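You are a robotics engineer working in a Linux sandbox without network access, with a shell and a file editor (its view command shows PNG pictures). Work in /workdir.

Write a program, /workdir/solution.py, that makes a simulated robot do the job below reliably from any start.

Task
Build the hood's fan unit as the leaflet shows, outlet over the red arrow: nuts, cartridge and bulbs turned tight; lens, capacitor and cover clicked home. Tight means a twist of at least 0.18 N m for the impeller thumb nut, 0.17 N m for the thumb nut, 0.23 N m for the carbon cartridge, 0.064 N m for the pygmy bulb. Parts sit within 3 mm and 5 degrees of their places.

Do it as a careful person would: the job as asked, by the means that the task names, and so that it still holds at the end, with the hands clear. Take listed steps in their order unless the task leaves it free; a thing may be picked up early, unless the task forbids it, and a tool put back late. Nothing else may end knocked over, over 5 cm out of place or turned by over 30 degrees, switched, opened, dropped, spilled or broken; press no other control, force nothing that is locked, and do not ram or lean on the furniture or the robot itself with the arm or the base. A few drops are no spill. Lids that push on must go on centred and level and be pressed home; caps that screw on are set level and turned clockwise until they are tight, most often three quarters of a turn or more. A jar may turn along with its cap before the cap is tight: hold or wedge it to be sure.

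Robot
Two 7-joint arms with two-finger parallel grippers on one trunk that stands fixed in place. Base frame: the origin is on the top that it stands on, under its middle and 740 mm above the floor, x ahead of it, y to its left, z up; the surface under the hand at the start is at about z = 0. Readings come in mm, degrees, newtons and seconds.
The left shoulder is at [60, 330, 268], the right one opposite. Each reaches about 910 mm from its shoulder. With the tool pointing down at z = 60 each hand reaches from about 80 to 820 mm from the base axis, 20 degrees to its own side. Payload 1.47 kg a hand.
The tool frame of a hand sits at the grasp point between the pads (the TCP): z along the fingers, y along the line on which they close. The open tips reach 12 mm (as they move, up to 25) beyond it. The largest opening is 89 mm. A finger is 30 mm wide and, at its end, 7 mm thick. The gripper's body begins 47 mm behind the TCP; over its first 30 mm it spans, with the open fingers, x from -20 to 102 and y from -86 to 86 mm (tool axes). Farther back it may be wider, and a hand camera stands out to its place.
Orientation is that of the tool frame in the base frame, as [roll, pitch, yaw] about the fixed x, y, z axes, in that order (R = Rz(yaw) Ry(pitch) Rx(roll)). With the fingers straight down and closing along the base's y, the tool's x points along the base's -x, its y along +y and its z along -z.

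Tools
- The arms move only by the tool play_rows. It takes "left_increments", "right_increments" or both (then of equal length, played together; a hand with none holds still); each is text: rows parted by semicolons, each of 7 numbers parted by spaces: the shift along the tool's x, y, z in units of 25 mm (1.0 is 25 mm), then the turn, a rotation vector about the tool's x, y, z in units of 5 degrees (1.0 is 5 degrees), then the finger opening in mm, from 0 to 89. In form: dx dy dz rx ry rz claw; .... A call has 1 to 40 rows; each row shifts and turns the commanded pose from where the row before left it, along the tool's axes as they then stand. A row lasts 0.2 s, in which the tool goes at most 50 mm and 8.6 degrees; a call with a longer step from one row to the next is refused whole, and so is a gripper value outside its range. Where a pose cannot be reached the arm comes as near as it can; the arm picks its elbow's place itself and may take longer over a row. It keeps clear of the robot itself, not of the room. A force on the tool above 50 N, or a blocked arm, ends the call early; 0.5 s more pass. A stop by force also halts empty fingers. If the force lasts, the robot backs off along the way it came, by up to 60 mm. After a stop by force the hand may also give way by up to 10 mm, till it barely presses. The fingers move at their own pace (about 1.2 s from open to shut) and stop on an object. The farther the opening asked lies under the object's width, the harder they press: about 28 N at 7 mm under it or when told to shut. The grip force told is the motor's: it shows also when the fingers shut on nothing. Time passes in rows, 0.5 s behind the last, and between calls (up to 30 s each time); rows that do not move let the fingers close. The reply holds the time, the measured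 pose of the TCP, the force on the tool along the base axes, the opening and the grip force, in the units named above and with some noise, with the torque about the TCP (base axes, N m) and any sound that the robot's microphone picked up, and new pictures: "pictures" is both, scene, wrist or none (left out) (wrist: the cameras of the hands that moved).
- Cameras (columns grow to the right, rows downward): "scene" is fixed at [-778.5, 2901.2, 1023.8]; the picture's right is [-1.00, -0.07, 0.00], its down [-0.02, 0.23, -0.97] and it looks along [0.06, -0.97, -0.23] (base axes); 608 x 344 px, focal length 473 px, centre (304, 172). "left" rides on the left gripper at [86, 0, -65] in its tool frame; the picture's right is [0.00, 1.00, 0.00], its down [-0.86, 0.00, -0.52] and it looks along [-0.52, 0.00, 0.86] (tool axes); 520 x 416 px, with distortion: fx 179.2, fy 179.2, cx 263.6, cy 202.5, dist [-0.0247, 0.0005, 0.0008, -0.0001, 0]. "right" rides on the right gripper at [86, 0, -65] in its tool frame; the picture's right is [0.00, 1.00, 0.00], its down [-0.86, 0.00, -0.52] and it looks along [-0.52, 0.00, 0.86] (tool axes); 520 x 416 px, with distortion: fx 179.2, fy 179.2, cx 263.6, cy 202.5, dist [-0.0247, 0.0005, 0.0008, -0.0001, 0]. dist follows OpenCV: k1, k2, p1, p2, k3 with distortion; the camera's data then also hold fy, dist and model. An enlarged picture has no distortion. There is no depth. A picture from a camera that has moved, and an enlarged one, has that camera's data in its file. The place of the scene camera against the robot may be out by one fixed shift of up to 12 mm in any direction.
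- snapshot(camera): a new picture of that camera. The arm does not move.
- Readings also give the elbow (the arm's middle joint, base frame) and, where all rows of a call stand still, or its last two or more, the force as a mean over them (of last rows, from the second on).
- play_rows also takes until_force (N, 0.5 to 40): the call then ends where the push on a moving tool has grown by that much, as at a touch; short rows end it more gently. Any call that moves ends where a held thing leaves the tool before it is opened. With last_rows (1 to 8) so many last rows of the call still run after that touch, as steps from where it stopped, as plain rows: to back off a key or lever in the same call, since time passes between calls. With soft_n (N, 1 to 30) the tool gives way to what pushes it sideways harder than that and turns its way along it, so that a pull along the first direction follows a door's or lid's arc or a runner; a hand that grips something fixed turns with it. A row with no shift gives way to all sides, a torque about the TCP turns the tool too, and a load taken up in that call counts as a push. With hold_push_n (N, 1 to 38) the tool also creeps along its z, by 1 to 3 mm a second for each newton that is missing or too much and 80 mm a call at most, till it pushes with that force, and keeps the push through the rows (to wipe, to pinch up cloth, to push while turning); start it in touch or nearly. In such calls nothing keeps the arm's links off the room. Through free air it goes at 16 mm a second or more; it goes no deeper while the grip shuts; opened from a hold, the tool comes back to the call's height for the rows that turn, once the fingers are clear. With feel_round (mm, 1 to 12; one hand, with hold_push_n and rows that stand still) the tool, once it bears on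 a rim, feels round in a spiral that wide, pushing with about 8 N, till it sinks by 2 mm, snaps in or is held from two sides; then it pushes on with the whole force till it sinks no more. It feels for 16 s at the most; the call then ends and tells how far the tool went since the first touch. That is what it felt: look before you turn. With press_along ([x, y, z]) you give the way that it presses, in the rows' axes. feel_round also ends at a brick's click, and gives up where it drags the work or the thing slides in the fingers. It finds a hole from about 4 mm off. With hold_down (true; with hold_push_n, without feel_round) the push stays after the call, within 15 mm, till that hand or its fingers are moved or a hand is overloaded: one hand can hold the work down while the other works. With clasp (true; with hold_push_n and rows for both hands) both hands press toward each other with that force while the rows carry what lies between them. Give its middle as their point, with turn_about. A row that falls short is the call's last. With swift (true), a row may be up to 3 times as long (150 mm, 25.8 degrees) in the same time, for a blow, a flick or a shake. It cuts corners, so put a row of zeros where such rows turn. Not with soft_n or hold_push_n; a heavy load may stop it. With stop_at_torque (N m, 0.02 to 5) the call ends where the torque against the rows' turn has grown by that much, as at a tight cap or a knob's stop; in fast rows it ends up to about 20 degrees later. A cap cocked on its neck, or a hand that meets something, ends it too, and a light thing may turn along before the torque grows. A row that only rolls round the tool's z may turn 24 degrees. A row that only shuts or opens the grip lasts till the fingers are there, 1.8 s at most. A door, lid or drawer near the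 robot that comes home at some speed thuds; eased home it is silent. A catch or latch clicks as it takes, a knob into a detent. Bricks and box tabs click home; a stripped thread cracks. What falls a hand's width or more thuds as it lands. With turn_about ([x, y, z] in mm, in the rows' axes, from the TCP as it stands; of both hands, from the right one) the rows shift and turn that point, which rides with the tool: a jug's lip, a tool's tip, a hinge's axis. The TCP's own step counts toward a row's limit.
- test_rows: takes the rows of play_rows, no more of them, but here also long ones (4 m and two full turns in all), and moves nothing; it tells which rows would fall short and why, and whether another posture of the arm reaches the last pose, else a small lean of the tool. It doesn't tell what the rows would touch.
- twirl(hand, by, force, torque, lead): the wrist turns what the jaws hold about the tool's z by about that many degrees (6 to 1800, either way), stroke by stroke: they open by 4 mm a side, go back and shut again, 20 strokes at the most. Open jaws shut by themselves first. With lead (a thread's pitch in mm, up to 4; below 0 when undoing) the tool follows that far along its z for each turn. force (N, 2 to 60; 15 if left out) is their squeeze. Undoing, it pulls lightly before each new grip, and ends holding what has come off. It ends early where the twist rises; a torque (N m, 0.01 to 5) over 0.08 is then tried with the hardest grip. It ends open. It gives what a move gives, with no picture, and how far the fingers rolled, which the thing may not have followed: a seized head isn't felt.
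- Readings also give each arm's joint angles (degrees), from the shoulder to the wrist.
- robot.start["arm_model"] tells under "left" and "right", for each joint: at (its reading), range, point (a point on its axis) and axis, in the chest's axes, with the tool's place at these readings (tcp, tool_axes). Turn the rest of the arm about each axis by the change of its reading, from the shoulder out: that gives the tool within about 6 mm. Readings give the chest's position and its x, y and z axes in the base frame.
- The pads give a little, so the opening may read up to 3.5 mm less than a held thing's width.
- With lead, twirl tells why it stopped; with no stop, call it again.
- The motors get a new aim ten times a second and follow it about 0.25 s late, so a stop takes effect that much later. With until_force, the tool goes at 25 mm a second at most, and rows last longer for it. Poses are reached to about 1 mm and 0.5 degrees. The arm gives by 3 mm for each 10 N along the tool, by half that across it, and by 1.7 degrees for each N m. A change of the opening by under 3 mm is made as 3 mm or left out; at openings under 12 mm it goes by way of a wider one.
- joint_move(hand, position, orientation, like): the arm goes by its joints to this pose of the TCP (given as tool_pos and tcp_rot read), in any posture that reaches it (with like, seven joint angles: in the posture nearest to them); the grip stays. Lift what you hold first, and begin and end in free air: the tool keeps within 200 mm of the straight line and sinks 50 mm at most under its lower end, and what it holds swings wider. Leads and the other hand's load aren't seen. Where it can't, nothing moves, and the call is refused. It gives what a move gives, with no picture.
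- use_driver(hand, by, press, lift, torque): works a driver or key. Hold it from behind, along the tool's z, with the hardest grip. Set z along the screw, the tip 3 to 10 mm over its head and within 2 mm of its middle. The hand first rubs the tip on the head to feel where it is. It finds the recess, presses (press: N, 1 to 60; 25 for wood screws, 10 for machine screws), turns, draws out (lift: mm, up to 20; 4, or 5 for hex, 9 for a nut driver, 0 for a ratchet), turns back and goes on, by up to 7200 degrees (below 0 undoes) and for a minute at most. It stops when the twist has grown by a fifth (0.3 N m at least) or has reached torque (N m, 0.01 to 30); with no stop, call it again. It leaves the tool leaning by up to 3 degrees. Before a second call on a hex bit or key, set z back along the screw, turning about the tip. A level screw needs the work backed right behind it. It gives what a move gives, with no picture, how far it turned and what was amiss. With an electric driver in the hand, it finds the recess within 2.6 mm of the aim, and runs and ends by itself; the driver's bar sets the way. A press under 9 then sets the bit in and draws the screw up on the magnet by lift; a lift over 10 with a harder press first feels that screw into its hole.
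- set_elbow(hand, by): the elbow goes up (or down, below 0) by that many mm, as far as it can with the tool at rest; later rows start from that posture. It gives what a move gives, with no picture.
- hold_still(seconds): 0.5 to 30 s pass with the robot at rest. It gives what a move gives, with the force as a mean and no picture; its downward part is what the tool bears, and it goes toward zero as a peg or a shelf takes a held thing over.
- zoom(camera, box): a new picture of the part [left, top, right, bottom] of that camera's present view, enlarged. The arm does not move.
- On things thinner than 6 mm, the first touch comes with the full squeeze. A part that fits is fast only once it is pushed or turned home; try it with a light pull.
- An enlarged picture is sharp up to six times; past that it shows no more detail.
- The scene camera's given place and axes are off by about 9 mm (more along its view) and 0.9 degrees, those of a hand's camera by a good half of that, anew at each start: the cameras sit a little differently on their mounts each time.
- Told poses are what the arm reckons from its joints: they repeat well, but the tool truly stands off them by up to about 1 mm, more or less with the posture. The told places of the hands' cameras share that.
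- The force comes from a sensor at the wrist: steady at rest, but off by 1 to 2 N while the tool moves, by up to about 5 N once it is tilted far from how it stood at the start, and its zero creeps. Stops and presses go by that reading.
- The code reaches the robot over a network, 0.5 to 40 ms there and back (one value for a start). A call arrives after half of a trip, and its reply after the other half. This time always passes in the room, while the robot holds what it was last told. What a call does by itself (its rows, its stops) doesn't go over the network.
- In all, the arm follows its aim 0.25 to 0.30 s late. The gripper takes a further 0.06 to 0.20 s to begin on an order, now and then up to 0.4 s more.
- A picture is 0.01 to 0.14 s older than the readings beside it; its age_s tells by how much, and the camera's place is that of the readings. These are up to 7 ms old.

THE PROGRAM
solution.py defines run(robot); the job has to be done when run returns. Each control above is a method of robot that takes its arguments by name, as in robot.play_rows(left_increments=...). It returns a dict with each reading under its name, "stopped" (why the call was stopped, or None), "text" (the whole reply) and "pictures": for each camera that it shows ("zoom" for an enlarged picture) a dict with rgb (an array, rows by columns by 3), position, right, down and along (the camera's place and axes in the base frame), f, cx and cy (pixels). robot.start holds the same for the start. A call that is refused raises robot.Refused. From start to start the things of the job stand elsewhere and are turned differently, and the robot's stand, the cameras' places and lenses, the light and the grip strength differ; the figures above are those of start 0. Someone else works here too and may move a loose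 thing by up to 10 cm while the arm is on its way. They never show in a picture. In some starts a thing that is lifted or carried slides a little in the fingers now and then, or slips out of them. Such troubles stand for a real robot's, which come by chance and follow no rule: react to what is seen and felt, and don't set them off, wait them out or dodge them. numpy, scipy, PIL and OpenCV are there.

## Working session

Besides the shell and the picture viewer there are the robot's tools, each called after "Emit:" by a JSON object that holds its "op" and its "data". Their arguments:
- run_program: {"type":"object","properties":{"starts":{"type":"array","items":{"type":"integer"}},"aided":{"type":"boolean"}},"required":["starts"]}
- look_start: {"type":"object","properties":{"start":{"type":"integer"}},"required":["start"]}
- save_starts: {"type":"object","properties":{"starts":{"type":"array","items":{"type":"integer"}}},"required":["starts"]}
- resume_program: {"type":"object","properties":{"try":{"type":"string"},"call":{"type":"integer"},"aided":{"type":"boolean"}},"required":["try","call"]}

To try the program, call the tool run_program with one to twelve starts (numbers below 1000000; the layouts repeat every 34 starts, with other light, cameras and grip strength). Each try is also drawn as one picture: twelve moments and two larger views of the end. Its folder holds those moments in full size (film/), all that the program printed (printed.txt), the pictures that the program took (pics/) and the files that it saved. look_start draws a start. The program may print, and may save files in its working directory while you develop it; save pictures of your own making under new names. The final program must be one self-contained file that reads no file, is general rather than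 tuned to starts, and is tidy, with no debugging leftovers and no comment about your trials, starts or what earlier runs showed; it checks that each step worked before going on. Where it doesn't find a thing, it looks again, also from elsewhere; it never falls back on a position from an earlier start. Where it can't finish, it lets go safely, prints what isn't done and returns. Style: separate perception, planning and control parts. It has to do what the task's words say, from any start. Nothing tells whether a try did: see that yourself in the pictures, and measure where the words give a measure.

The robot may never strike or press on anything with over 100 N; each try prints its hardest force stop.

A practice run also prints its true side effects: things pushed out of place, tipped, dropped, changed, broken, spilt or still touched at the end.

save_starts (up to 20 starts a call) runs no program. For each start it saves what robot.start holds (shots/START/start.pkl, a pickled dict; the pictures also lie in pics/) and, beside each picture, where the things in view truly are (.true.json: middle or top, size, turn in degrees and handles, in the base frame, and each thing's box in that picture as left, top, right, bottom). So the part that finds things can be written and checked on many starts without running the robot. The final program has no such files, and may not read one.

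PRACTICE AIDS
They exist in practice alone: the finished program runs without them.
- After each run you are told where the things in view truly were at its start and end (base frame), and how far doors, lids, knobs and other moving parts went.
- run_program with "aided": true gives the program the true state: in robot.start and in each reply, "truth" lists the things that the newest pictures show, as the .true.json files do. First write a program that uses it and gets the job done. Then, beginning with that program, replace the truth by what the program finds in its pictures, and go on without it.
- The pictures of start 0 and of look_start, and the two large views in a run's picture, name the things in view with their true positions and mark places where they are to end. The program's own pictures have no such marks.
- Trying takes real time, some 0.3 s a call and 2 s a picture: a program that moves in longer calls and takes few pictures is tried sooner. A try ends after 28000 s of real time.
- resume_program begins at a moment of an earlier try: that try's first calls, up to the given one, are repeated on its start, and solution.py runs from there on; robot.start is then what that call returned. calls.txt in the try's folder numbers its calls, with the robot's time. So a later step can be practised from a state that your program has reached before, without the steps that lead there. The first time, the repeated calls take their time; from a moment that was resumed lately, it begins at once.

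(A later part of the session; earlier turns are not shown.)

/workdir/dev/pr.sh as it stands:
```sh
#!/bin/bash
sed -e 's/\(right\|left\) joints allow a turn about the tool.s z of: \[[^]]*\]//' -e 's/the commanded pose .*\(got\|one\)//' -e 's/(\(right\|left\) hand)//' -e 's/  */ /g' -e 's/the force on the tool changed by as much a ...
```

Emit:
{"op": "run_program", "data": {"starts": [2,3,5,7]}}

```text
start 2: the program ran to its end; ended at 1154 s after 798 calls; force stops 0; side effects: none; picture: runs/028_start2/film.png
truly, at the start (base frame, mm): fan plate middle [344.0, -210.0, 60.0], turned -90.0 degrees; rubber grommet middle [165.0, -243.0, 5.0], turned -74.0 degrees; rubber grommet middle [347.0, 280.0, 5.0], turned -169.0 degrees; rubber grommet middle [96.0, -57.0, 5.0], turned -60.0 degrees; fan motor middle [289.0, 4.0, 30.0], turned -101.0 degrees; impeller middle [293.0, 135.0, 18.0], turned -3.0 degrees; fan housing middle [554.0, 114.0, 45.0], turned 172.0 degrees; fan guard middle [207.0, -456.0, 11.0], turned 0.0 degrees; impeller thumb nut middle [176.0, 246.0, 14.0], turned 28.0 degrees; thumb nut middle [353.0, -527.0, 9.0], turned -20.0 degrees; thumb nut middle [361.0, -605.0, 9.0], turned 79.0 degrees; carbon cartridge middle [449.0, -462.0, 20.0], turned -92.0 degrees; pygmy bulb middle [392.0, 18.0, 13.0], turned -9.0 degrees; pygmy bulb middle [506.0, -26.0, 13.0], turned -2.0 degrees; lamp lens middle [652.0, -561.0, 25.0], turned 138.0 degrees; capacitor middle [520.0, -361.0, 12.0], turned -147.0 degrees
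truly, at the end (base frame, mm): fan plate middle [344.0, -210.0, 60.0], turned -90.0 degrees; rubber grommet middle [408.0, -165.0, 17.0], turned -109.0 degrees; rubber grommet middle [353.0, -196.0, 17.0], turned 160.0 degrees; rubber grommet middle [353.0, -134.0, 17.0], turned 94.0 degrees; fan motor middle [367.0, -173.0, 51.0], turned 149.0 degrees; impeller middle [372.0, -165.0, 78.0], turned 45.0 degrees; fan housing middle [379.0, -166.0, 57.0], turned -90.0 degrees; fan guard middle [372.0, -164.0, 113.0], turned -90.0 degrees; impeller thumb nut middle [372.0, -165.0, 82.0], turned 90.0 degrees; thumb nut middle [372.0, -76.0, 115.0], turned 51.0 degrees; thumb nut middle [372.0, -254.0, 115.0], turned -50.0 degrees; carbon cartridge middle [372.0, -164.0, 126.0], turned 131.0 degrees; pygmy bulb middle [338.0, -322.0, 51.0], turned 135.0 degrees; pygmy bulb middle [408.0, -322.0, 51.0], turned -133.0 degrees; lamp lens middle [373.0, -322.0, 51.0], turned -90.0 degrees; capacitor middle [254.0, -240.0, 38.0], turned 151.0 degrees
] -1.17
[721 1029] == capacitor right 6 3.628 2.646 True
[727 1037] confirm capacitor [-0.9   0.56] 0.772 145 0.078
[729 1038] confirm capacitor [0.16 0.69] 0.91 144 0.052
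[731 1042] gripped [-0.05 -0.18  0.51] 24.8 24.8 27.4 [-0.1  0.3 -0.2]
[732 1042] confirm capacitor [0.71 0.85] 0.758 66 0.0
[736 1050] in hand [ 0.46  0.06 -0.16] [ 0.01 -0.1   0.25] 0.814 70
[737 1050] plate [-2.02  0.26 -0.57] [ 0.   -0.   -0.31] 0.846 1462
[739 1055] pushed 4 0 [ 0.58 -0.15 -0.08] [-0.3  0.5  1.4]
[740 1056] HEARD ['heard: snap']
[740 1056] click 12 [ 236.6 -231.    57.1] [ 0.5  1.9 -4.9] stopped in row 4 (right hand): the force on the tool changed by as much as was asked; the commanded pose now lies on the row's line, as far along as the tool got True
[743 1059] fitted capacitor True [ 0.04 -0.28 -0.07] 1.0 51
[743 1059] #### SAVED before lens real 1625 cpu 86 mem 353
[746 1064] confirm lens [-0.25 -2.38] 0.892 637 0.0
[746 1064] ends lens [np.float32(0.35614967), np.float32(0.49288893)] 0.334
[749 1072] confirm lens [-0.3   0.26] 0.804 658 0.0
[749 1072] ends lens [np.float32(0.35901117), np.float32(0.4942708)] 0.65
[752 1073] confirm lens [ 0.43 -1.  ] 0.822 676 0.0
[752 1073] ends lens [np.float32(0.36288786), np.float32(0.495183)] 0.929
[752 1073] == lens right 14 1.155 1.029 False
[758 1098] confirm lens [-1.31  0.25] 0.84 643 0.0
[761 1100] confirm lens [-0.48  0.22] 0.742 676 0.0
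[763 1104] gripped [ 0.63 -0.05  0.18] 76.0 76 23.3 [-0.3  0.1  0.6]
[764 1104] confirm lens [ 0.14 -0.15] 0.898 607 0.0
[768 1110] in hand [ 0.65 -0.01  0.72] [ 0.33 -0.55  0.1 ] 1.004 607
[770 1112] set down 0.509
[772 1115] == lens right 17 3.104 3.002 True
[778 1121] confirm lens [ 0.7  -1.14] 0.725 342 0.0
[780 1123] confirm lens [-0.56  0.17] 0.67 414 0.0
[782 1126] gripped [ 0.39 -0.18  0.55] 50.0 50 23.4 [-0.4  0.1  0.2]
[783 1126] confirm lens [0.28 0.11] 0.555 423 0.0
[787 1132] in hand [-0.47 -0.34  1.06] [-1.25  0.36 -0.61] 0.763 421
[788 1132] plate [ 0.86 -0.7  -0.46] [-0.    0.    0.13] 0.884 2196
[790 1141] pushed 4 0 [-0.12 -0.54  0.96] [-0.8 -1.   1.5]
[791 1143] click 12 [ 435.1 -322.5   79. ] [-1.3 -1.1  2.5] stopped in row 5 (right hand): the force on the tool changed by as much as was asked; the commanded pose now lies on the row's line, as far along as the tool got False
[792 1145] click 28 [ 436.7 -322.6   73.3] [-4.6 -3.8 27.4] None False
[795 1148] fitted lens False [-0.2  -0.89  1.43] 0.64 444
The fan unit is built.
[798 1154] END real 1765 cpu 110 mem 353

start 3: the program ran to its end; ended at 345 s after 305 calls; force stops 0; side effects: none; picture: runs/028_start3/film.png
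truly, at the start (base frame, mm): fan plate middle [344.0, 290.0, 60.0], turned -90.0 degrees; rubber grommet middle [360.0, 803.0, 5.0], turned -62.0 degrees; rubber grommet middle [296.0, 499.0, 5.0], turned -144.0 degrees; rubber grommet middle [287.0, 768.0, 5.0], turned -133.0 degrees; fan motor middle [39.0, 461.0, 30.0], turned 103.0 degrees; impeller middle [115.0, 688.0, 18.0], turned -175.0 degrees; fan housing middle [542.0, 702.0, 45.0], turned -6.0 degrees; fan guard middle [252.0, -22.0, 11.0], turned -155.0 degrees; impeller thumb nut middle [370.0, 484.0, 14.0], turned 132.0 degrees; thumb nut middle [181.0, -199.0, 9.0], turned -79.0 degrees; thumb nut middle [412.0, -94.0, 9.0], turned -117.0 degrees; carbon cartridge middle [461.0, 59.0, 20.0], turned -87.0 degrees; pygmy bulb middle [309.0, 596.0, 13.0], turned 115.0 degrees; pygmy bulb middle [519.0, 412.0, 33.0], turned -82.0 degrees; lamp lens middle [591.0, -84.0, 25.0], turned 85.0 degrees; capacitor middle [503.0, 181.0, 12.0], turned 15.0 degrees
truly, at the end (base frame, mm): fan plate middle [344.0, 290.0, 60.0], turned -90.0 degrees; rubber grommet middle [353.0, 304.0, 17.0], turned -27.0 degrees; rubber grommet middle [407.0, 335.0, 17.0], turned 180.0 degrees; rubber grommet middle [354.0, 367.0, 17.0], turned -76.0 degrees; fan motor middle [39.0, 461.0, 30.0], turned 103.0 degrees; impeller middle [115.0, 688.0, 18.0], turned -175.0 degrees; fan housing middle [542.0, 702.0, 45.0], turned -6.0 degrees; fan guard middle [252.0, -22.0, 11.0], turned -155.0 degrees; impeller thumb nut middle [370.0, 484.0, 14.0], turned 132.0 degrees; thumb nut middle [412.0, -94.0, 9.0], turned -117.0 degrees; carbon cartridge middle [461.0, 59.0, 20.0], turned -87.0 degrees; pygmy bulb middle [309.0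, 596.0, 13.0], turned 115.0 degrees; lamp lens middle [591.0, -84.0, 25.0], turned 85.0 degrees; capacitor middle [503.0, 181.0, 12.0], turned 15.0 degrees; terminal cover middle [521.0, 270.0, 11.0], turned -88.0 degrees
2  0.47 -0.01] 0.694 49
[219 248] plate [-0.08  0.18  0.05] [ 0.   -0.    0.03] 0.932 1533
[221 251] pushed 4 0 [ 0.02 -0.26 18.1 ] [ 0.2  0.3 -0.2]
[222 253] pushed 8 0 [-1.08  0.34 -0.7 ] [0.1 0.3 0.2]
[225 256] fitted grommet 3 True [-0.05 -0.34  0.4 ] 0.953 43
[225 256] #### SAVED before motor real 380 cpu 30 mem 342
[225 256] == motor left 1 3.76 0.135 True
[231 264] confirm motor [-0.33 -2.16] 0.748 357 0.088
motor: the left arm did not get through: out of reach; looking again
[238 270] confirm motor [0.13 0.47] 0.957 326 0.029
[238 270] sighted []
[238 270] sighted []
[238 270] sighted []
[238 270] == motor left 1 3.834 0.135 True
[242 277] confirm motor [-0.2  -0.15] 0.725 357 0.08
motor: the left arm did not get through: out of reach; looking again
[249 282] confirm motor [ 0.27 -0.41] 0.95 342 0.022
[249 282] sighted []
[249 282] sighted []
[249 282] sighted []
[249 282] == motor left 1 3.871 0.135 True
[253 288] confirm motor [-0.33  0.04] 0.736 356 0.08
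motor: the left arm did not get through: out of reach; looking again
[260 293] confirm motor [ 0.37 -0.23] 0.954 345 0.015
[260 293] sighted []
[260 293] sighted []
[260 293] sighted []
[260 293] == motor left 1 3.884 0.135 True
[264 299] confirm motor [-0.35  0.19] 0.745 357 0.088
motor: the left arm did not get through: out of reach; looking again
[271 304] confirm motor [ 0.3 -0.2] 0.968 344 0.022
[271 304] sighted []
[271 304] sighted []
[271 304] sighted []
[271 304] == motor left 1 3.885 0.135 True
[275 310] confirm motor [-0.16  0.12] 0.728 357 0.08
motor: the left arm did not get through: out of reach; looking again
[282 315] confirm motor [ 0.03 -0.05] 0.953 344 0.015
[282 315] sighted []
[282 315] sighted []
[282 315] sighted []
[282 315] == motor left 1 3.879 0.135 True
[286 322] confirm motor [-0.26  0.32] 0.731 357 0.088
motor: the left arm did not get through: out of reach; looking again
[293 328] confirm motor [0.16 0.29] 0.961 330 0.029
[293 328] sighted []
[293 328] sighted []
[293 328] sighted []
[293 328] == motor left 1 3.838 0.135 True
[297 335] confirm motor [-0.23 -0.39] 0.773 357 0.088
motor: the left arm did not get through: out of reach; looking again
[304 341] confirm motor [0.28 0.5 ] 0.954 325 0.029
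[304 341] sighted []
[304 341] sighted []
[304 341] sighted []
Gave up: the motor couldn't be fitted
Not done: motor, impeller, impeller nut, housing, guard, thumb nut 1, thumb nut 2, cartridge, bulb 1, bulb 2, cover, capacitor, lens
[305 345] END real 470 cpu 43 mem 342

start 5: the program ran to its end; ended at 622 s after 469 calls; force stops 0; side effects: none; picture: runs/028_start5/film.png
truly, at the start (base frame, mm): fan plate middle [328.0, -5.0, 60.0], turned -93.0 degrees; rubber grommet middle [163.0, -115.0, 5.0], turned -120.0 degrees; rubber grommet middle [217.0, 209.0, 5.0], turned -172.0 degrees; fan motor middle [323.0, 215.0, 30.0], turned -90.0 degrees; impeller middle [253.0, 376.0, 18.0], turned -77.0 degrees; fan housing middle [512.0, 418.0, 45.0], turned 7.0 degrees; fan guard middle [287.0, -313.0, 11.0], turned -99.0 degrees; impeller thumb nut middle [137.0, 154.0, 14.0], turned 7.0 degrees; thumb nut middle [441.0, -509.0, 9.0], turned -5.0 degrees; carbon cartridge middle [479.0, -274.0, 20.0], turned -167.0 degrees; pygmy bulb middle [508.0, 266.0, 13.0], turned -137.0 degrees; pygmy bulb middle [516.0, 108.0, 33.0], turned -89.0 degrees; lamp lens middle [502.0, -392.0, 38.0], turned -92.0 degrees; capacitor middle [521.0, -107.0, 12.0], turned 49.0 degrees; terminal cover middle [540.0, 36.0, 11.0], turned -92.0 degrees; leaflet middle [673.0, -30.0, 133.0], turned -90.0 degrees
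truly, at the end (base frame, mm): fan plate middle [328.0, -5.0, 60.0], turned -93.0 degrees; rubber grommet middle [338.0, 9.0, 17.0], turned 30.0 degrees; rubber grommet middle [395.0, 36.0, 17.0], turned 20.0 degrees; fan motor middle [354.0, 47.0, 51.0], turned 25.0 degrees; impeller middle [358.0, 38.0, 78.0], turned 137.0 degrees; fan housing middle [365.0, 38.0, 57.0], turned -93.0 degrees; fan guard middle [359.0, 39.0, 113.0], turned 87.0 degrees; thumb nut middle [151.0, -446.0, 9.0], turned 66.0 degrees; thumb nut middle [441.0, -509.0, 9.0], turned -5.0 degrees; carbon cartridge middle [479.0, -274.0, 20.0], turned -167.0 degrees; pygmy bulb middle [508.0, 266.0, 13.0], turned -137.0 degrees; pygmy bulb middle [516.0, 108.0, 33.0], turned -89.0 degrees; lamp lens middle [502.0, -392.0, 38.0], turned -92.0 degrees; capacitor middle [521.0, -107.0, 12.0], turned 49.0 degrees; terminal cover middle [540.0, 36.0, 11.0], turned -92.0 degrees
] 0.908 152 0.155
[402 545] confirm thumb nut [-0.3  -0.93] 1.0 109 0.088
[402 545] sighted []
[402 545] sighted []
[402 545] sighted []
[402 545] == thumb nut 1 right 0 3.455 0.001 True
[406 553] confirm thumb nut [0.35 0.92] 0.972 108 0.059
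thumb nut 1: the right arm did not get through: out of reach; looking again
[413 558] confirm burner crown [1.56 1.7 ] 0.817 126 0.256
[413 558] confirm thumb nut [0.08 0.8 ] 1.0 109 0.022
[413 558] sighted []
[413 558] sighted []
[413 558] sighted []
[413 558] == thumb nut 1 right 1 3.477 0.001 True
[417 566] confirm thumb nut [-0.47 -0.92] 0.981 108 0.051
thumb nut 1: the right arm did not get through: out of reach; looking again
[424 570] confirm burner crown [ 1.36 -1.58] 0.81 126 0.271
[424 570] confirm thumb nut [1.36 0.36] 1.0 95 0.632
[424 570] sighted []
[424 570] sighted []
[424 570] sighted [('thumb nut', 0.41, 152.0, -445.0)]
[424 570] == thumb nut 1 right 1 3.454 0.001 True
[428 577] confirm thumb nut [-1.14 -0.1 ] 0.963 108 0.051
thumb nut 1: the right arm did not get through: out of reach; looking again
[435 581] confirm burner crown [-3.14  0.42] 0.833 150 0.256
[435 581] confirm thumb nut [-0.51 -0.23] 0.989 89 0.091
[435 581] sighted []
[435 581] sighted []
[435 581] sighted []
[435 581] == thumb nut 1 right 1 3.473 0.001 True
[439 589] confirm thumb nut [0.41 0.07] 0.991 108 0.044
thumb nut 1: the right arm did not get through: out of reach; looking again
[446 594] confirm burner crown [1.33 1.54] 0.843 127 0.295
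[446 594] confirm thumb nut [0.4  0.27] 1.0 99 0.044
[446 594] sighted []
[446 594] sighted []
[446 594] sighted []
[446 594] == thumb nut 1 right 0 3.466 0.001 True
[450 601] confirm thumb nut [-0.32 -0.32] 0.981 108 0.044
thumb nut 1: the right arm did not get through: out of reach; looking again
[457 605] confirm burner crown [-2.03 -0.96] 0.8 150 0.24
[457 605] confirm thumb nut [-0.61  0.06] 0.99 105 0.066
[457 605] sighted []
[457 605] sighted []
[457 605] sighted []
[457 605] == thumb nut 1 right 0 3.476 0.001 True
[461 613] confirm thumb nut [ 0.45 -0.19] 0.972 108 0.044
thumb nut 1: the right arm did not get through: out of reach; looking again
[468 617] confirm burner crown [2.37 0.53] 0.77 126 0.271
[468 617] confirm thumb nut [0.53 0.66] 1.0 103 0.051
[468 617] sighted []
[468 617] sighted []
[468 617] sighted []
Gave up: the thumb nut 1 couldn't be fitted
Not done: thumb nut 1, thumb nut 2, cartridge, bulb 1, bulb 2, cover, capacitor, lens
[469 622] END real 792 cpu 68 mem 349

start 7: the program ran to its end; ended at 490 s after 413 calls; force stops 0; side effects: none; picture: runs/028_start7/film.png
truly, at the start (base frame, mm): fan plate middle [339.0, -117.0, 60.0], turned -89.0 degrees; rubber grommet middle [265.0, 105.0, 5.0], turned -70.0 degrees; rubber grommet middle [348.0, 193.0, 5.0], turned -121.0 degrees; rubber grommet middle [263.0, 153.0, 5.0], turned -160.0 degrees; fan motor middle [112.0, 151.0, 30.0], turned -13.0 degrees; impeller middle [234.0, 332.0, 18.0], turned -84.0 degrees; fan housing middle [464.0, 155.0, 45.0], turned -91.0 degrees; fan guard middle [259.0, -392.0, 11.0], turned -176.0 degrees; impeller thumb nut middle [441.0, 384.0, 14.0], turned 29.0 degrees; thumb nut middle [230.0, -550.0, 9.0], turned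 -117.0 degrees; carbon cartridge middle [483.0, -353.0, 20.0], turned -91.0 degrees; pygmy bulb middle [533.0, 12.0, 33.0], turned -98.0 degrees; pygmy bulb middle [525.0, -43.0, 33.0], turned -98.0 degrees; lamp lens middle [483.0, -496.0, 25.0], turned 65.0 degrees; capacitor middle [527.0, -230.0, 12.0], turned -78.0 degrees; terminal cover middle [527.0, -127.0, 11.0], turned 115.0 degrees
truly, at the end (base frame, mm): fan plate middle [339.0, -117.0, 60.0], turned -89.0 degrees; rubber grommet middle [402.0, -71.0, 17.0], turned 50.0 degrees; rubber grommet middle [349.0, -104.0, 17.0], turned 43.0 degrees; rubber grommet middle [348.0, -41.0, 17.0], turned 174.0 degrees; impeller middle [367.0, -71.0, 78.0], turned -166.0 degrees; fan housing middle [373.0, -73.0, 57.0], turned -89.0 degrees; fan guard middle [367.0, -72.0, 113.0], turned -89.0 degrees; impeller thumb nut middle [366.0, -72.0, 82.0], turned -115.0 degrees; thumb nut middle [27.0, -448.0, 9.0], turned 59.0 degrees; carbon cartridge middle [483.0, -353.0, 20.0], turned -91.0 degrees; pygmy bulb middle [533.0, 12.0, 33.0], turned -98.0 degrees; pygmy bulb middle [525.0, -43.0, 33.0], turned -98.0 degrees; lamp lens middle [483.0, -496.0, 25.0], turned 65.0 degrees; capacitor middle [527.0, -230.0, 12.0], turned -78.0 degrees; terminal cover middle [527.0, -127.0, 11.0], turned 115.0 degrees
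2]
[344 426] confirm guard [ 0.05 -0.21] 0.917 315 0.0
[348 432] in hand [ 0.69 -0.3  -0.22] [ 0.1  -0.02 -0.03] 0.87 315
[349 432] plate [-1.91 -1.88 -0.39] [-0.    0.   -0.67] 0.973 1183
[351 436] pushed 4 0 [ 0.83 -0.08  0.28] [ 0.2 -0.1 -0.1]
[354 439] fitted guard True [0.75 0.   0.48] 0.888 330
[354 439] #### SAVED before thumb nut 1 real 606 cpu 46 mem 389
[354 439] == thumb nut 1 right 0 5.611 0.001 True
[358 446] no glide False
thumb nut 1: the right arm found no way down; looking again
[364 448] confirm thumb nut [-0.18  1.04] 1.0 94 0.507
[364 448] sighted []
[364 448] sighted []
[364 448] sighted [('thumb nut', 0.41, 26.0, -449.0)]
[364 448] == thumb nut 1 right 0 6.149 0.001 True
[366 452] no glide False
thumb nut 1: the right arm found no way down; looking again
[372 454] confirm thumb nut [ 0.05 -0.14] 1.0 94 0.522
[372 454] sighted []
[372 454] sighted []
[372 454] sighted [('thumb nut', 0.46, 26.0, -449.0)]
[372 454] == thumb nut 1 right 0 6.058 0.001 True
[374 458] no glide False
thumb nut 1: the right arm found no way down; looking again
[380 461] confirm thumb nut [0.07 0.42] 1.0 94 0.551
[380 461] sighted []
[380 461] sighted []
[380 461] sighted [('thumb nut', 0.42, 26.0, -449.0)]
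[380 461] == thumb nut 1 right 0 6.35 0.001 True
[382 465] no glide False
thumb nut 1: the right arm found no way down; looking again
[388 467] confirm thumb nut [ 0.17 -0.25] 1.0 94 0.515
[388 467] sighted []
[388 467] sighted []
[388 467] sighted [('thumb nut', 0.45, 26.0, -449.0)]
[388 467] == thumb nut 1 right 0 6.181 0.001 True
[390 472] no glide False
thumb nut 1: the right arm found no way down; looking again
[396 474] confirm thumb nut [ 0.07 -0.14] 1.0 94 0.529
[396 474] sighted []
[396 474] sighted []
[396 474] sighted [('thumb nut', 0.45, 27.0, -449.0)]
[396 474] == thumb nut 1 right 0 6.091 0.001 True
[398 478] no glide False
thumb nut 1: the right arm found no way down; looking again
[404 481] confirm thumb nut [-0.39  0.2 ] 1.0 94 0.625
[404 481] sighted []
[404 481] sighted []
[404 481] sighted [('thumb nut', 0.4, 26.0, -449.0)]
[404 481] == thumb nut 1 right 0 6.135 0.001 True
[406 485] no glide False
thumb nut 1: the right arm found no way down; looking again
[412 487] confirm thumb nut [ 0.43 -0.04] 1.0 107 0.066
[412 487] sighted []
[412 487] sighted []
[412 487] sighted []
Gave up: the thumb nut 1 couldn't be fitted
Not done: thumb nut 1, thumb nut 2, cartridge, bulb 1, bulb 2, cover, capacitor, lens
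[413 490] END real 674 cpu 64 mem 389
```

```bash
cd /workdir; dev/pr.sh 028_start2 170 | grep -v "turned" | head -230
```

```text
[39 26] plate sighted [(np.float64(0.33), array([ 343., -216., 62.])), (np.float64(0.04), array([621., -1., 62.]))]
[63 44] mount left -150.0 150.0 [-1.39 2.22 -6.05] [ 0.21 0.67 -0.28] 0.885
[90 70] mount right -150.0 150.0 [2.63 5.26 7.9 ] [ 0.21 -0.49 -0.61] 0.9
[90 70] sighted [('leaflet', 0.65, 666.0, -227.0), ('housing', 0.56, 557.0, 118.0), ('guard', 0.78, 207.0, -459.0), ('guard', 0.48, 207.0, -459.0), ('guard', 0.47, 207.0,
[90 70] sighted [('motor', 0.28, 280.0, 13.0), ('lens', 0.99, 652.0, -560.0), ('lens', 0.99, 652.0, -560.0), ('lens', 0.21, 590.0, -561.0), ('lens', 0.2, 590.0, -561.0), 
[90 70] sighted [('bulb', 0.44, 509.0, -25.0), ('bulb', 0.41, 393.0, 18.0), ('bulb', 0.33, 374.0, 21.0), ('bulb', 0.28, 490.0, -24.0), ('bulb', 0.26, 491.0, -29.0), ('bul
[90 70] #### SAVED before grommet 1 real 111 cpu 18 mem 353
[90 70] == grommet 1 left 1 1.28 0.003 True
[97 96] confirm grommet [0.72 2.84] 0.976 85 0.037
[99 98] confirm grommet [-0.37 0.05] 0.929 85 0.082
[101 101] gripped [ 0.83 -0.16 0. ] 16.6 17.8 7.1 [ 0. 0.6 -0.4]
[102 101] confirm grommet [ 0.51 -1.48] 0.788 52 0.088
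[106 105] in hand [-0.48 -0.02 0.63] [-0.03 1.07 0.01] 0.654 52
[107 105] plate [ 1.59 -0.24 0.43] [-0. 0. 0.18] 0.901 1002
[110 109] pushed 4 0 [-0.02 0.48 17.66] [ 0.3 0.6 -0.3]
[111 111] pushed 8 0 [-0.82 -0.32 9.66] [ 0.5 -0.2 0.3]
[112 118] STOPPED stopped in row 3 : it sank and bears again, or is held from two sides; 
[113 119] pushed 8 3 [-1.02 -0.22 -1.14] [-1.1 1.5 4.1]
[116 122] fitted grommet 1 True [-0.27 0.32 0.54] 0.857 63
[116 122] #### SAVED before grommet 2 real 169 cpu 21 mem 353
[116 122] == grommet 2 left 0 0.002 0.006 True
[122 131] confirm grommet [0.9 2.98] 0.918 85 0.0
[124 133] confirm grommet [-0.62 0.55] 0.024 84 1.0
grommet 2: the grommet isn't where it was; looking again
[127 140] no glide True
[134 146] confirm impeller [-0.52 2.92] 0.93 71 None
[134 146] confirm motor [-2.81 2.91] 0.948 385 0.131
[134 146] confirm grommet [1.01 0.04] 0.028 72 1.0
[134 146] sighted []
[134 146] sighted []
[134 146] sighted [('grommet', 0.91, 138.0, 2.0)]
[134 146] == grommet 2 left 0 0.04 0.006 True
[139 160] confirm grommet [ 1.99 -0.75] 0.976 84 0.007
[141 161] confirm grommet [-0. 0.42] 0.964 84 0.0
[143 165] gripped [ 0.51 -0.04 0. ] 16.6 17.8 7.4 [0.2 0.5 0.1]
[144 165] confirm grommet [ 0.71 -0.2 ] 0.808 52 0.066
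[148 171] in hand [0.04 0.13 1.17] [-0.27 1.45 -0. ] 0.827 52
[149 171] plate [-0.21 0.48 -0.35] [-0. 0. 0.01] 0.929 1260
[152 175] pushed 4 0 [-0.49 0.24 17.68] [0.1 0.3 0. ]
[153 177] pushed 8 0 [-1.19 -0.16 9.78] [-0.6 0.7 -0.4]
[154 180] STOPPED stopped in row 3 : it sank and bears again, or is held from two sides; 
[155 181] pushed 8 3 [-1.99 0.24 -2.42] [0.3 0.8 0.5]
[158 184] fitted grommet 2 True [-0.15 0.44 0.2 ] 0.955 44
[158 184] #### SAVED before grommet 3 real 240 cpu 27 mem 353
[158 184] == grommet 3 right 0 0.0 0.061 True
[165 200] confirm grommet [ 1.03 -0.71] 1.0 84 0.0
[167 201] confirm grommet [0.19 0.14] 0.976 84 0.0
[169 205] gripped [-0.26 -0.51 0. ] 16.6 17.8 7.5 [ 0.1 0.2 -0.1]
[170 205] confirm grommet [ 0.76 -0.72] 0.846 52 0.066
[174 211] in hand [-0.86 -0. 0.16] [ 0.08 1.03 -0. ] 0.75 52
[175 211] plate [-1.27 -0.12 0.4 ] [ 0. -0. -0.12] 0.946 1092
[177 215] pushed 4 0 [ 0.16 -0.31 -0.5 ] [0.4 0.2 0. ]
[180 217] fitted grommet 3 True [-0.37 0.02 -1. ] 0.951 41
[180 217] #### SAVED before motor real 284 cpu 29 mem 353
[180 217] == motor right 12 0.002 0.0 True
[186 226] confirm motor [ 0.66 -2.16] 0.8 355 0.146
[188 228] confirm motor [-0.16 -0.23] 0.791 350 0.168
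[190 232] gripped [-0.17 -0.37 0.63] 52.9 52.2 26.1 [ 0.1 -0.2 0. ]
[191 232] confirm motor [-0.61 -0.59] 0.775 302 0.149
[195 239] in hand [0.56 0.13 0.29] [-0.05 1. -0.16] 0.752 302
[196 239] plate [-0.3 0.31 -0.55] [ 0. -0. -0.1] 0.944 905
[199 242] pushed 4 0 [0.11 0.09 9.73] [ 0.6 -0.3 -4.8]
[200 244] pushed 8 0 [ 0.21 0.49 -0.17] [ 0.3 -0.6 -3.2]
[203 247] fitted motor True [0.19 0.27 0.88] 0.771 319
[203 247] #### SAVED before impeller real 323 cpu 32 mem 353
[203 247] == impeller right 0 0.0 0.0 True
[209 255] confirm impeller [-1.04 0.2 ] 0.902 307 0.008
[211 256] confirm impeller [-0.33 -0.05] 0.847 308 0.052
[213 260] gripped [0.25 0.36 0.44] 13.3 13.6 21.7 [0.2 0.1 0.2]
[214 260] confirm impeller [-0.09 0.81] 0.824 284 0.069
[218 265] in hand [ 0.05 -0.04 -0.24] [-0. 0.18 0.04] 0.804 285
[219 265] plate [-0.26 -1.01 0.13] [ 0. -0. -0.06] 0.963 1204
[221 269] pushed 4 0 [0.04 0.04 6.95] [0.4 0.2 0.1]
[222 270] pushed 8 0 [ 0.44 0.04 -0.35] [-0.6 -0.6 4.2]
[225 273] fitted impeller True [ 0.27 0.33 -0.03] 0.891 284
[225 273] #### SAVED before impeller nut real 361 cpu 35 mem 353
[225 273] == impeller nut right 0 0.032 2.507 True
[231 282] confirm impeller nut [-2.73 1.55] 0.846 104 0.0
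[233 283] confirm impeller nut [-0.05 0.29] 0.82 111 0.0
[235 287] gripped [-0.12 -0.6 -0.48] 25.9 25.2 27.5 [0.1 0. 0.2]
[236 287] confirm impeller nut [ 0.36 -0.6 ] 0.953 86 0.027
[240 297] in hand [0.08 0.26 0.03] [-0.51 -0.27 -0.01] 0.977 87
[241 297] plate [ 0.56 0.92 -0.32] [-0. 0. 0.12] 0.893 1102
[243 301] pushed 4 0 [0.16 0.25 5.4 ] [0.4 0.7 0.6]
[243 301] sweep right -150.0 150.0 1.935
[249 309] stroke [0.67 0.04 6.09] 25.6 0.0
[255 319] stroke [0.73 0.17 5.22] 25.6 0.0
[261 329] stroke [0.82 0.17 4.09] 25.6 0.0
[267 340] stroke [0.87 0.09 3.45] 25.9 0.0
[273 350] stroke [0.89 0.04 2.54] 25.6 -0.01
[279 360] stroke [ 1.03 -0.08 1.72] 25.6 -0.01
[285 370] stroke [ 1.09 -0.21 0.77] 25.9 -0.01
[291 381] stroke [ 0.98 -0.3 0.49] 25.6 -0.01
[305 396] fitted impeller nut True [ 0.16 -0.29 0.34] 0.894 94
[305 396] #### SAVED before housing real 562 cpu 39 mem 353
[305 396] == housing left 1 0.007 3.197 True
[312 409] confirm housing [-1.94 -3.65] 0.847 890 0.094
[314 411] confirm housing [-0.2 0.02] 0.792 857 0.071
[316 415] gripped [ 0.38 -0.35 0.62] 4.0 4.5 25.8 [0.1 0.4 0. ]
[317 415] confirm housing [ 0.48 -0.31] 0.829 656 0.043
[321 420] in hand [ 1.39 0.97 -0.53] [ 0.39 0.12 -0.06] 0.824 681
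[322 420] plate [ 2.39 -0.77 0.22] [-0. 0. 0.09] 0.936 1229
[325 432] pushed 4 0 [ 0.42 -0.7 0.94] [ 0.2 0.5 -1.9]
[328 435] fitted housing True [ 0.62 -0.65 0.64] 0.874 753
[328 435] #### SAVED before guard real 612 cpu 40 mem 353
[328 435] == guard right 11 3.068 0.0 True
[335 446] confirm guard [0.19 2.59] 0.919 360 0.0
[338 449] confirm guard [-0.12 0.22] 0.909 329 0.0
guard: the fingers met something above the guard; looking again
[346 460] confirm guard [-0.2 -1.11] 0.933 371 0.0
[346 460] confirm thumb nut [-1.25 1.55] 0.957 92 0.152
[346 460] confirm thumb nut [-0.59 1.58] 0.954 109 0.022
[346 460] sighted []
[346 460] sighted []
[346 460] sighted []
[346 460] == guard right 0 3.064 0.0 True
[350 468] confirm guard [0.2 0.89] 0.916 369 0.0
[353 471] confirm guard [-0.11 0.35] 0.936 343 0.0
[355 474] gripped [ 0.29 -0.6 0.38] 24.1 23.8 23.9 [ 0.3 0.3 -0.1]
[356 474] confirm guard [ 0. -0.78] 0.905 304 0.0
[360 484] in hand [-0.54 -0.11 -0.48] [-0.11 -0.11 0.09] 0.931 303
[361 484] plate [-2.13 -0.21 0.87] [ 0. -0. -0.32] 0.94 650
[364 490] pushed 4 0 [ 0.09 0.7 -0.48] [0. 0.5 0.2]
[367 492] fitted guard True [ 0.4 0.61 -0.85] 0.903 330
[367 492] #### SAVED before thumb nut 1 real 674 cpu 43 mem 353
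[367 492] == thumb nut 1 right 0 0.0 0.009 True
[373 501] confirm thumb nut [-0.53 -0.51] 0.972 108 0.243
[375 503] confirm thumb nut [-0.39 -0.2 ] 0.972 108 0.007
[377 507] gripped [ 0.25 0.51 -0.09] 24.5 25 27.0 [0.1 0.5 0.3]
[378 507] confirm thumb nut [-0.13 -0.03] 1.0 70 0.089
[382 513] in hand [ 0.35 0. -0.2 ] [ 0.04 -0.53 -0. ] 0.957 70
[383 513] plate [0.83 0.48 0.36] [-0. 0. 0.2] 0.837 1317
[386 517] pushed 4 0 [0.68 0.06 5.24] [0.5 0.5 0.4]
[386 517] sweep right -150.0 150.0 1.95
[392 528] stroke [-0.28 0.66 4.71] 24.5 -0.01
[398 538] stroke [-0.31 0.69 3.89] 24.5 -0.01
[404 549] stroke [-0.39 0.86 2.78] 24.5 -0.01
[410 560] stroke [-0.31 0.64 1.97] 24.5 -0.01
[416 570] stroke [-0.41 0.72 1.17] 24.5 -0.01
[422 580] stroke [-0.27 0.77 0.33] 24.5 -0.01
[428 591] stroke [-0.51 0.65 -0.57] 24.1 -0.01
[437 601] fitted thumb nut 1 True [-0.29 -0.14 -0.56] 0.917 108
[437 601] #### SAVED before thumb nut 2 real 860 cpu 48 mem 353
[437 601] == thumb nut 2 right 0 0.005 0.001 True
[443 609] confirm thumb nut [-1.58 -0.57] 0.963 108 0.301
[445 611] confirm thumb nut [-0.34 -0.09] 0.963 108 0.0
[447 615] gripped [0.64 0.32 1.11] 24.5 25 27.8 [-0.1 0.4 0. ]
[448 615] confirm thumb nut [ 0.03 -0.23] 0.986 70 0.046
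[452 620] in hand [-0.11 0.09 -0.3 ] [-0.36 1.98 -0.01] 1.0 70
[453 620] plate [-1.77 0.01 -1.09] [ 0. -0. -0.18] 0.903 1542
[455 624] pushed 4 0 [-0.25 0.46 6.43] [-0.3 0.2 0.3]
[455 624] sweep right -150.0 150.0 1.938
[461 633] stroke [-0.11 0.18 6.41] 24.5 -0.01
[467 644] stroke [0.04 0.21 5.69] 24.5 -0.01
[473 655] stroke [-0.03 0.41 4.64] 24.1 -0.01
[479 665] stroke [0.05 0.14 3.8 ] 24.1 -0.01
[485 676] stroke [-0. 0.37 2.97] 24.1 -0.01
[491 687] stroke [-0.05 0.44 2.27] 24.1 -0.01
[497 698] stroke [-0.1 0.32 1.51] 24.1 -0.01
[507 711] fitted thumb nut 2 True [ 0.43 0.04 -0.13] 0.954 108
[507 711] #### SAVED before cartridge real 1049 cpu 54 mem 353
[507 711] == cartridge right 0 0.042 0.0 True
[513 719] confirm cartridge [ 0.81 -0.12] 0.938 291 0.0
[515 720] confirm cartridge [0.04 0.17] 0.759 303 0.008
[517 724] gripped [ 0.2 -0.05 -0.12] 11.9 12.1 25.3 [-0.6 0.4 -0.1]
[518 724] confirm cartridge [-0.28 -0.05] 0.767 245 0.0
[522 731] in hand [ 0.67 0.51 -0.37] [-0.21 0.25 0.71] 0.864 243
[523 731] plate [ 0.47 -0.17 0.21] [-0. 0. 0.11] 0.923 841
[525 735] pushed 4 0 [0.37 0.41 2.73] [ 1.9 0.7 -3.4]
[525 735] sweep right -150.0 150.0 1.935
[531 745] stroke [-0.06 0.54 2.02] 11.9 -0.01
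[548 768] fitted cartridge True [0.38 0.14 0.98] 0.65 274
[548 768] #### SAVED before bulb 1 real 1157 cpu 55 mem 353
[548 768] == bulb 1 left 8 3.688 1.001 False
[555 794] confirm bulb [-1.61 -0.38] 0.81 126 0.069
[557 796] confirm bulb [0.02 0.54] 0.852 115 0.1
[559 800] gripped [-0.03 -0.37 -0.55] 25.6 26 27.4 [0.8 0.3 0.3]
[560 800] confirm bulb [0.08 0.09] 0.643 70 0.074
[564 804] in hand [ 0.38 -0.16 -0.99] [ 0.21 1.59 -0.18] 0.838 68
[566 807] set down 0.875
[568 810] == bulb 1 right 7 1.385 1.331 True
[575 824] confirm bulb [-0.5 0.74] 0.875 104 0.197
[577 826] confirm bulb [-0.37 0.16] 0.887 106 0.226
[579 829] gripped [ 0.8 -0. -0.86] 25.9 26 23.0 [-0.4 0.2 -0.2]
[580 829] confirm bulb [0.14 0.23] 0.838 80 0.188
[584 836] in hand [-0.3 0.3 0.47] [-0.64 0.73 0.11] 0.938 80
[585 836] plate [-1.15 -0.14 -0.22] [ 0. -0. -0.26] 0.809 1715
[587 840] pushed 4 0 [-0.71 0.06 3.86] [-0.9 0.1 0.4]
[587 840] sweep right -120.0 0.0 5.325
[602 864] stroke [-0.31 0.78 3.39] 25.9 -0.02
[608 874] stroke [-0.52 0.78 2.52] 25.6 -0.02
[614 883] stroke [-0.6 0.9 1.46] 25.6 -0.02
[620 892] stroke [-0.65 0.82 0.6 ] 25.9 -0.03
[629 902] fitted bulb 1 True [-0.18 0.48 -0.44] 0.68 75
[629 902] #### SAVED before bulb 2 real 1388 cpu 77 mem 353
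[629 902] == bulb 2 right 3 1.073 1.002 True
[635 911] confirm bulb [-6.4 5.09] 0.846 104 0.108
[638 914] confirm bulb [-0.64 0.49] 0.907 107 0.146
[640 918] gripped [ 0.29 -0.36 -0.27] 25.6 26 27.2 [-0.2 0.1 0. ]
[641 918] confirm bulb [ 0.2 -0.08] 0.936 78 0.179
[645 925] in hand [-0.2 0.11 0.75] [-0.04 -1.15 -0.14] 0.835 79
[646 925] plate [-0.4 0.43 0.28] [-0. 0. 0.5] 0.863 1295
[649 930] pushed 4 0 [-0.21 0.41 4.23] [-0.9 0.2 0.4]
[649 930] sweep right 0.0 130.0 4.288
[665 950] stroke [-0.26 0.17 3.08] 25.6 -0.02
[671 960] stroke [-0.13 0.24 2.09] 25.9 -0.02
[677 970] stroke [0.03 0.21 1.05] 25.9 -0.02
[683 980] stroke [ 0.08 0.27 -0.03] 25.6 -0.02
[692 989] fitted bulb 2 True [ 0.16 -0.12 -0.22] 0.88 75
[692 989] #### SAVED before cover real 1534 cpu 81 mem 353
[692 989] == cover right 6 6.756 3.764 True
[698 998] confirm cover [-1.25 -0.57] 0.852 183 0.0
[700 1000] confirm cover [-0.25 0.16] 0.913 183 0.0
[702 1003] gripped [0.2 0.31 0.18] 53.6 53.1 23.7 [-0.3 0.3 0.2]
[703 1003] confirm cover [-0.3 0.14] 0.775 138 0.0
[707 1012] in hand [ 1.46 0.12 -0.84] [ 0.28 -0.62 -0.11] 0.993 138
[708 1012] plate [2.06 1.52 0.38] [-0. 0. 0.12] 0.882 769
[710 1016] pushed 4 0 [0.02 0.54 2.08] [-0.7 0.1 0.9]
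[711 1017] click 12 [ 254.4 -120.6 39.4] [-0.7 0.3 0.7] stopped in row 4 : FORCE; False
[712 1020] HEARD ['heard: snap']
[712 1020] click 28 [ 255.2 -120.6 34.4] [-0.6 0.3 0.8] stopped in row 8 : FORCE; True
[715 1022] fitted cover True [0.03 0.17 0.97] 1.0 183
[715 1022] #### SAVED before capacitor real 1581 cpu 83 mem 353
[718 1027] confirm capacitor [ 0.73 -2.28] 0.776 147 0.0
[718 1027] ends capacitor [np.float32(0.65103006), np.float32(1.0277944)] -0.17
[721 1029] confirm capacitor [-0.02 -0.3 ] 0.781 146 0.0
[721 1029] ends capacitor [np.float32(0.91526914), np.float32(1.0083938)] -1.17
[721 1029] == capacitor right 6 3.628 2.646 True
[727 1037] confirm capacitor [-0.9 0.56] 0.772 145 0.078
[729 1038] confirm capacitor [0.16 0.69] 0.91 144 0.052
```

View /workdir/runs/028_start2/film.png

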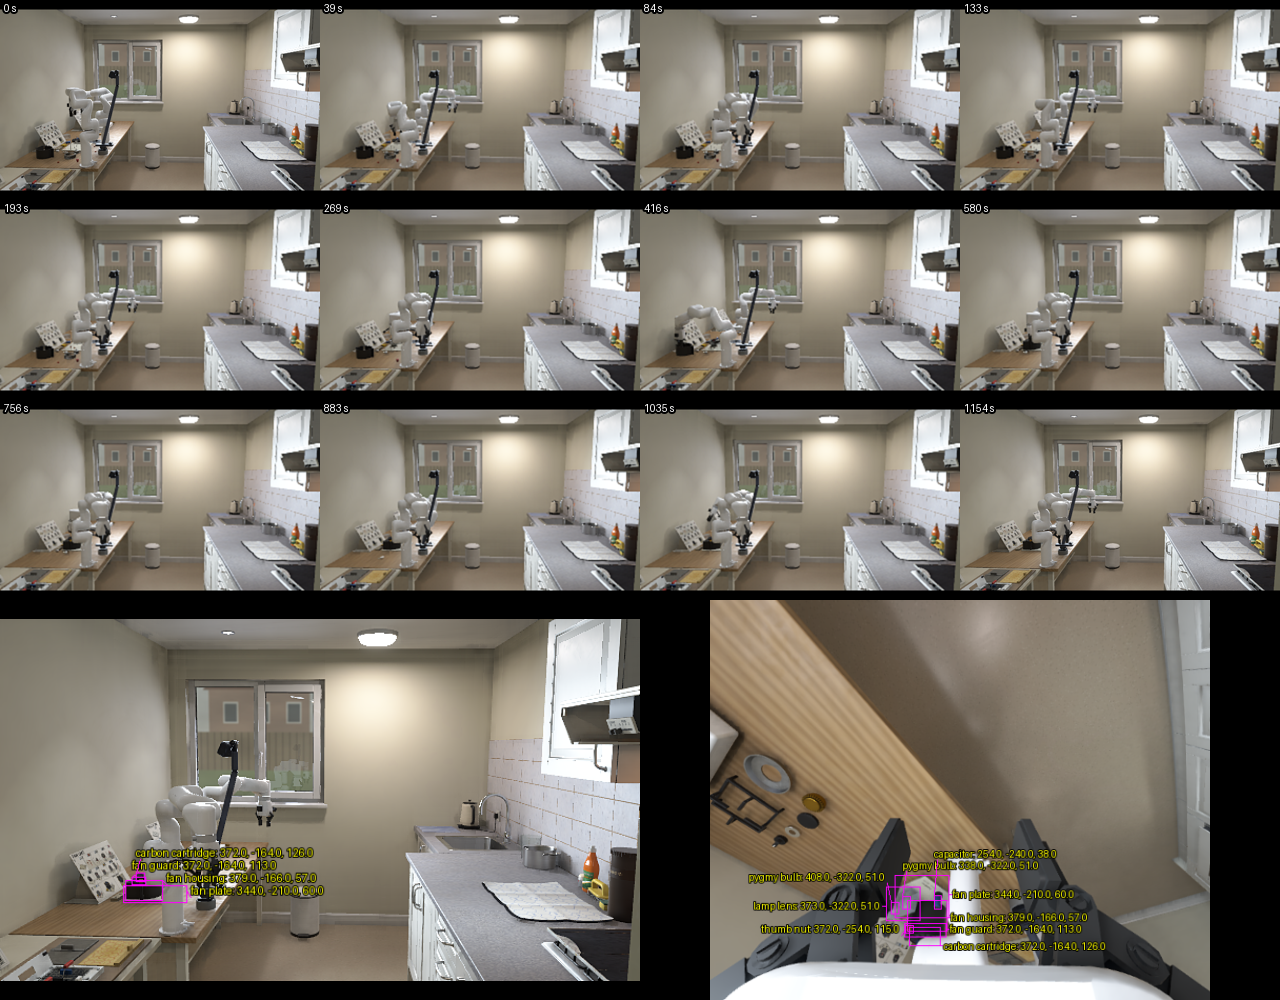

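```bash
cd /workdir && sed -n '228,234p' runs/028_start3/calls.txt | cut -c1-700; echo; sed -n '355,360p' runs/028_start7/calls.txt | cut -c1-700; echo; sed -n '336,341p' runs/028_start2/calls.txt | cut -c1-400; ls runs/028_start2 | head -20; ls runs/028_start2/pics | wc -l; du -sh runs; df -h /workdir
```

```text
228 261.1 s joint_move
229 261.1 s test_rows
230 263.7 s play_rows
231 263.7 s zoom
232 264.8 s play_rows
233 264.9 s test_rows
234 270.1 s play_rows

355 441.1 s test_rows
356 442.5 s play_rows
357 445.7 s joint_move
358 445.7 s test_rows
359 445.9 s test_rows
360 448.0 s play_rows

336 448.3 s play_rows
337 449.4 s play_rows
338 449.4 s zoom
339 450.5 s play_rows
340 450.7 s test_rows
341 459.2 s play_rows
calls.txt
f_c0097_001_grommet.jpg
f_c0099_002_grommet.jpg
f_c0102_003_grommet.jpg
f_c0106_004_grommet.jpg
f_c0107_005_plate.jpg
f_c0107_006_plate.jpg
f_c0116_007_grommet.jpg
f_c0122_008_grommet.jpg
f_c0124_009_grommet.jpg
f_c0139_010_grommet.jpg
f_c0141_011_grommet.jpg
f_c0144_012_grommet.jpg
f_c0148_013_grommet.jpg
f_c0149_014_plate.jpg
f_c0149_015_plate.jpg
f_c0158_016_grommet.jpg
f_c0165_017_grommet.jpg
f_c0167_018_grommet.jpg
f_c0170_019_grommet.jpg
438
1.7G	runs
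Filesystem      Size  Used Avail Use% Mounted on
/dev/vda        252G  3.2G   78G   4% /
```

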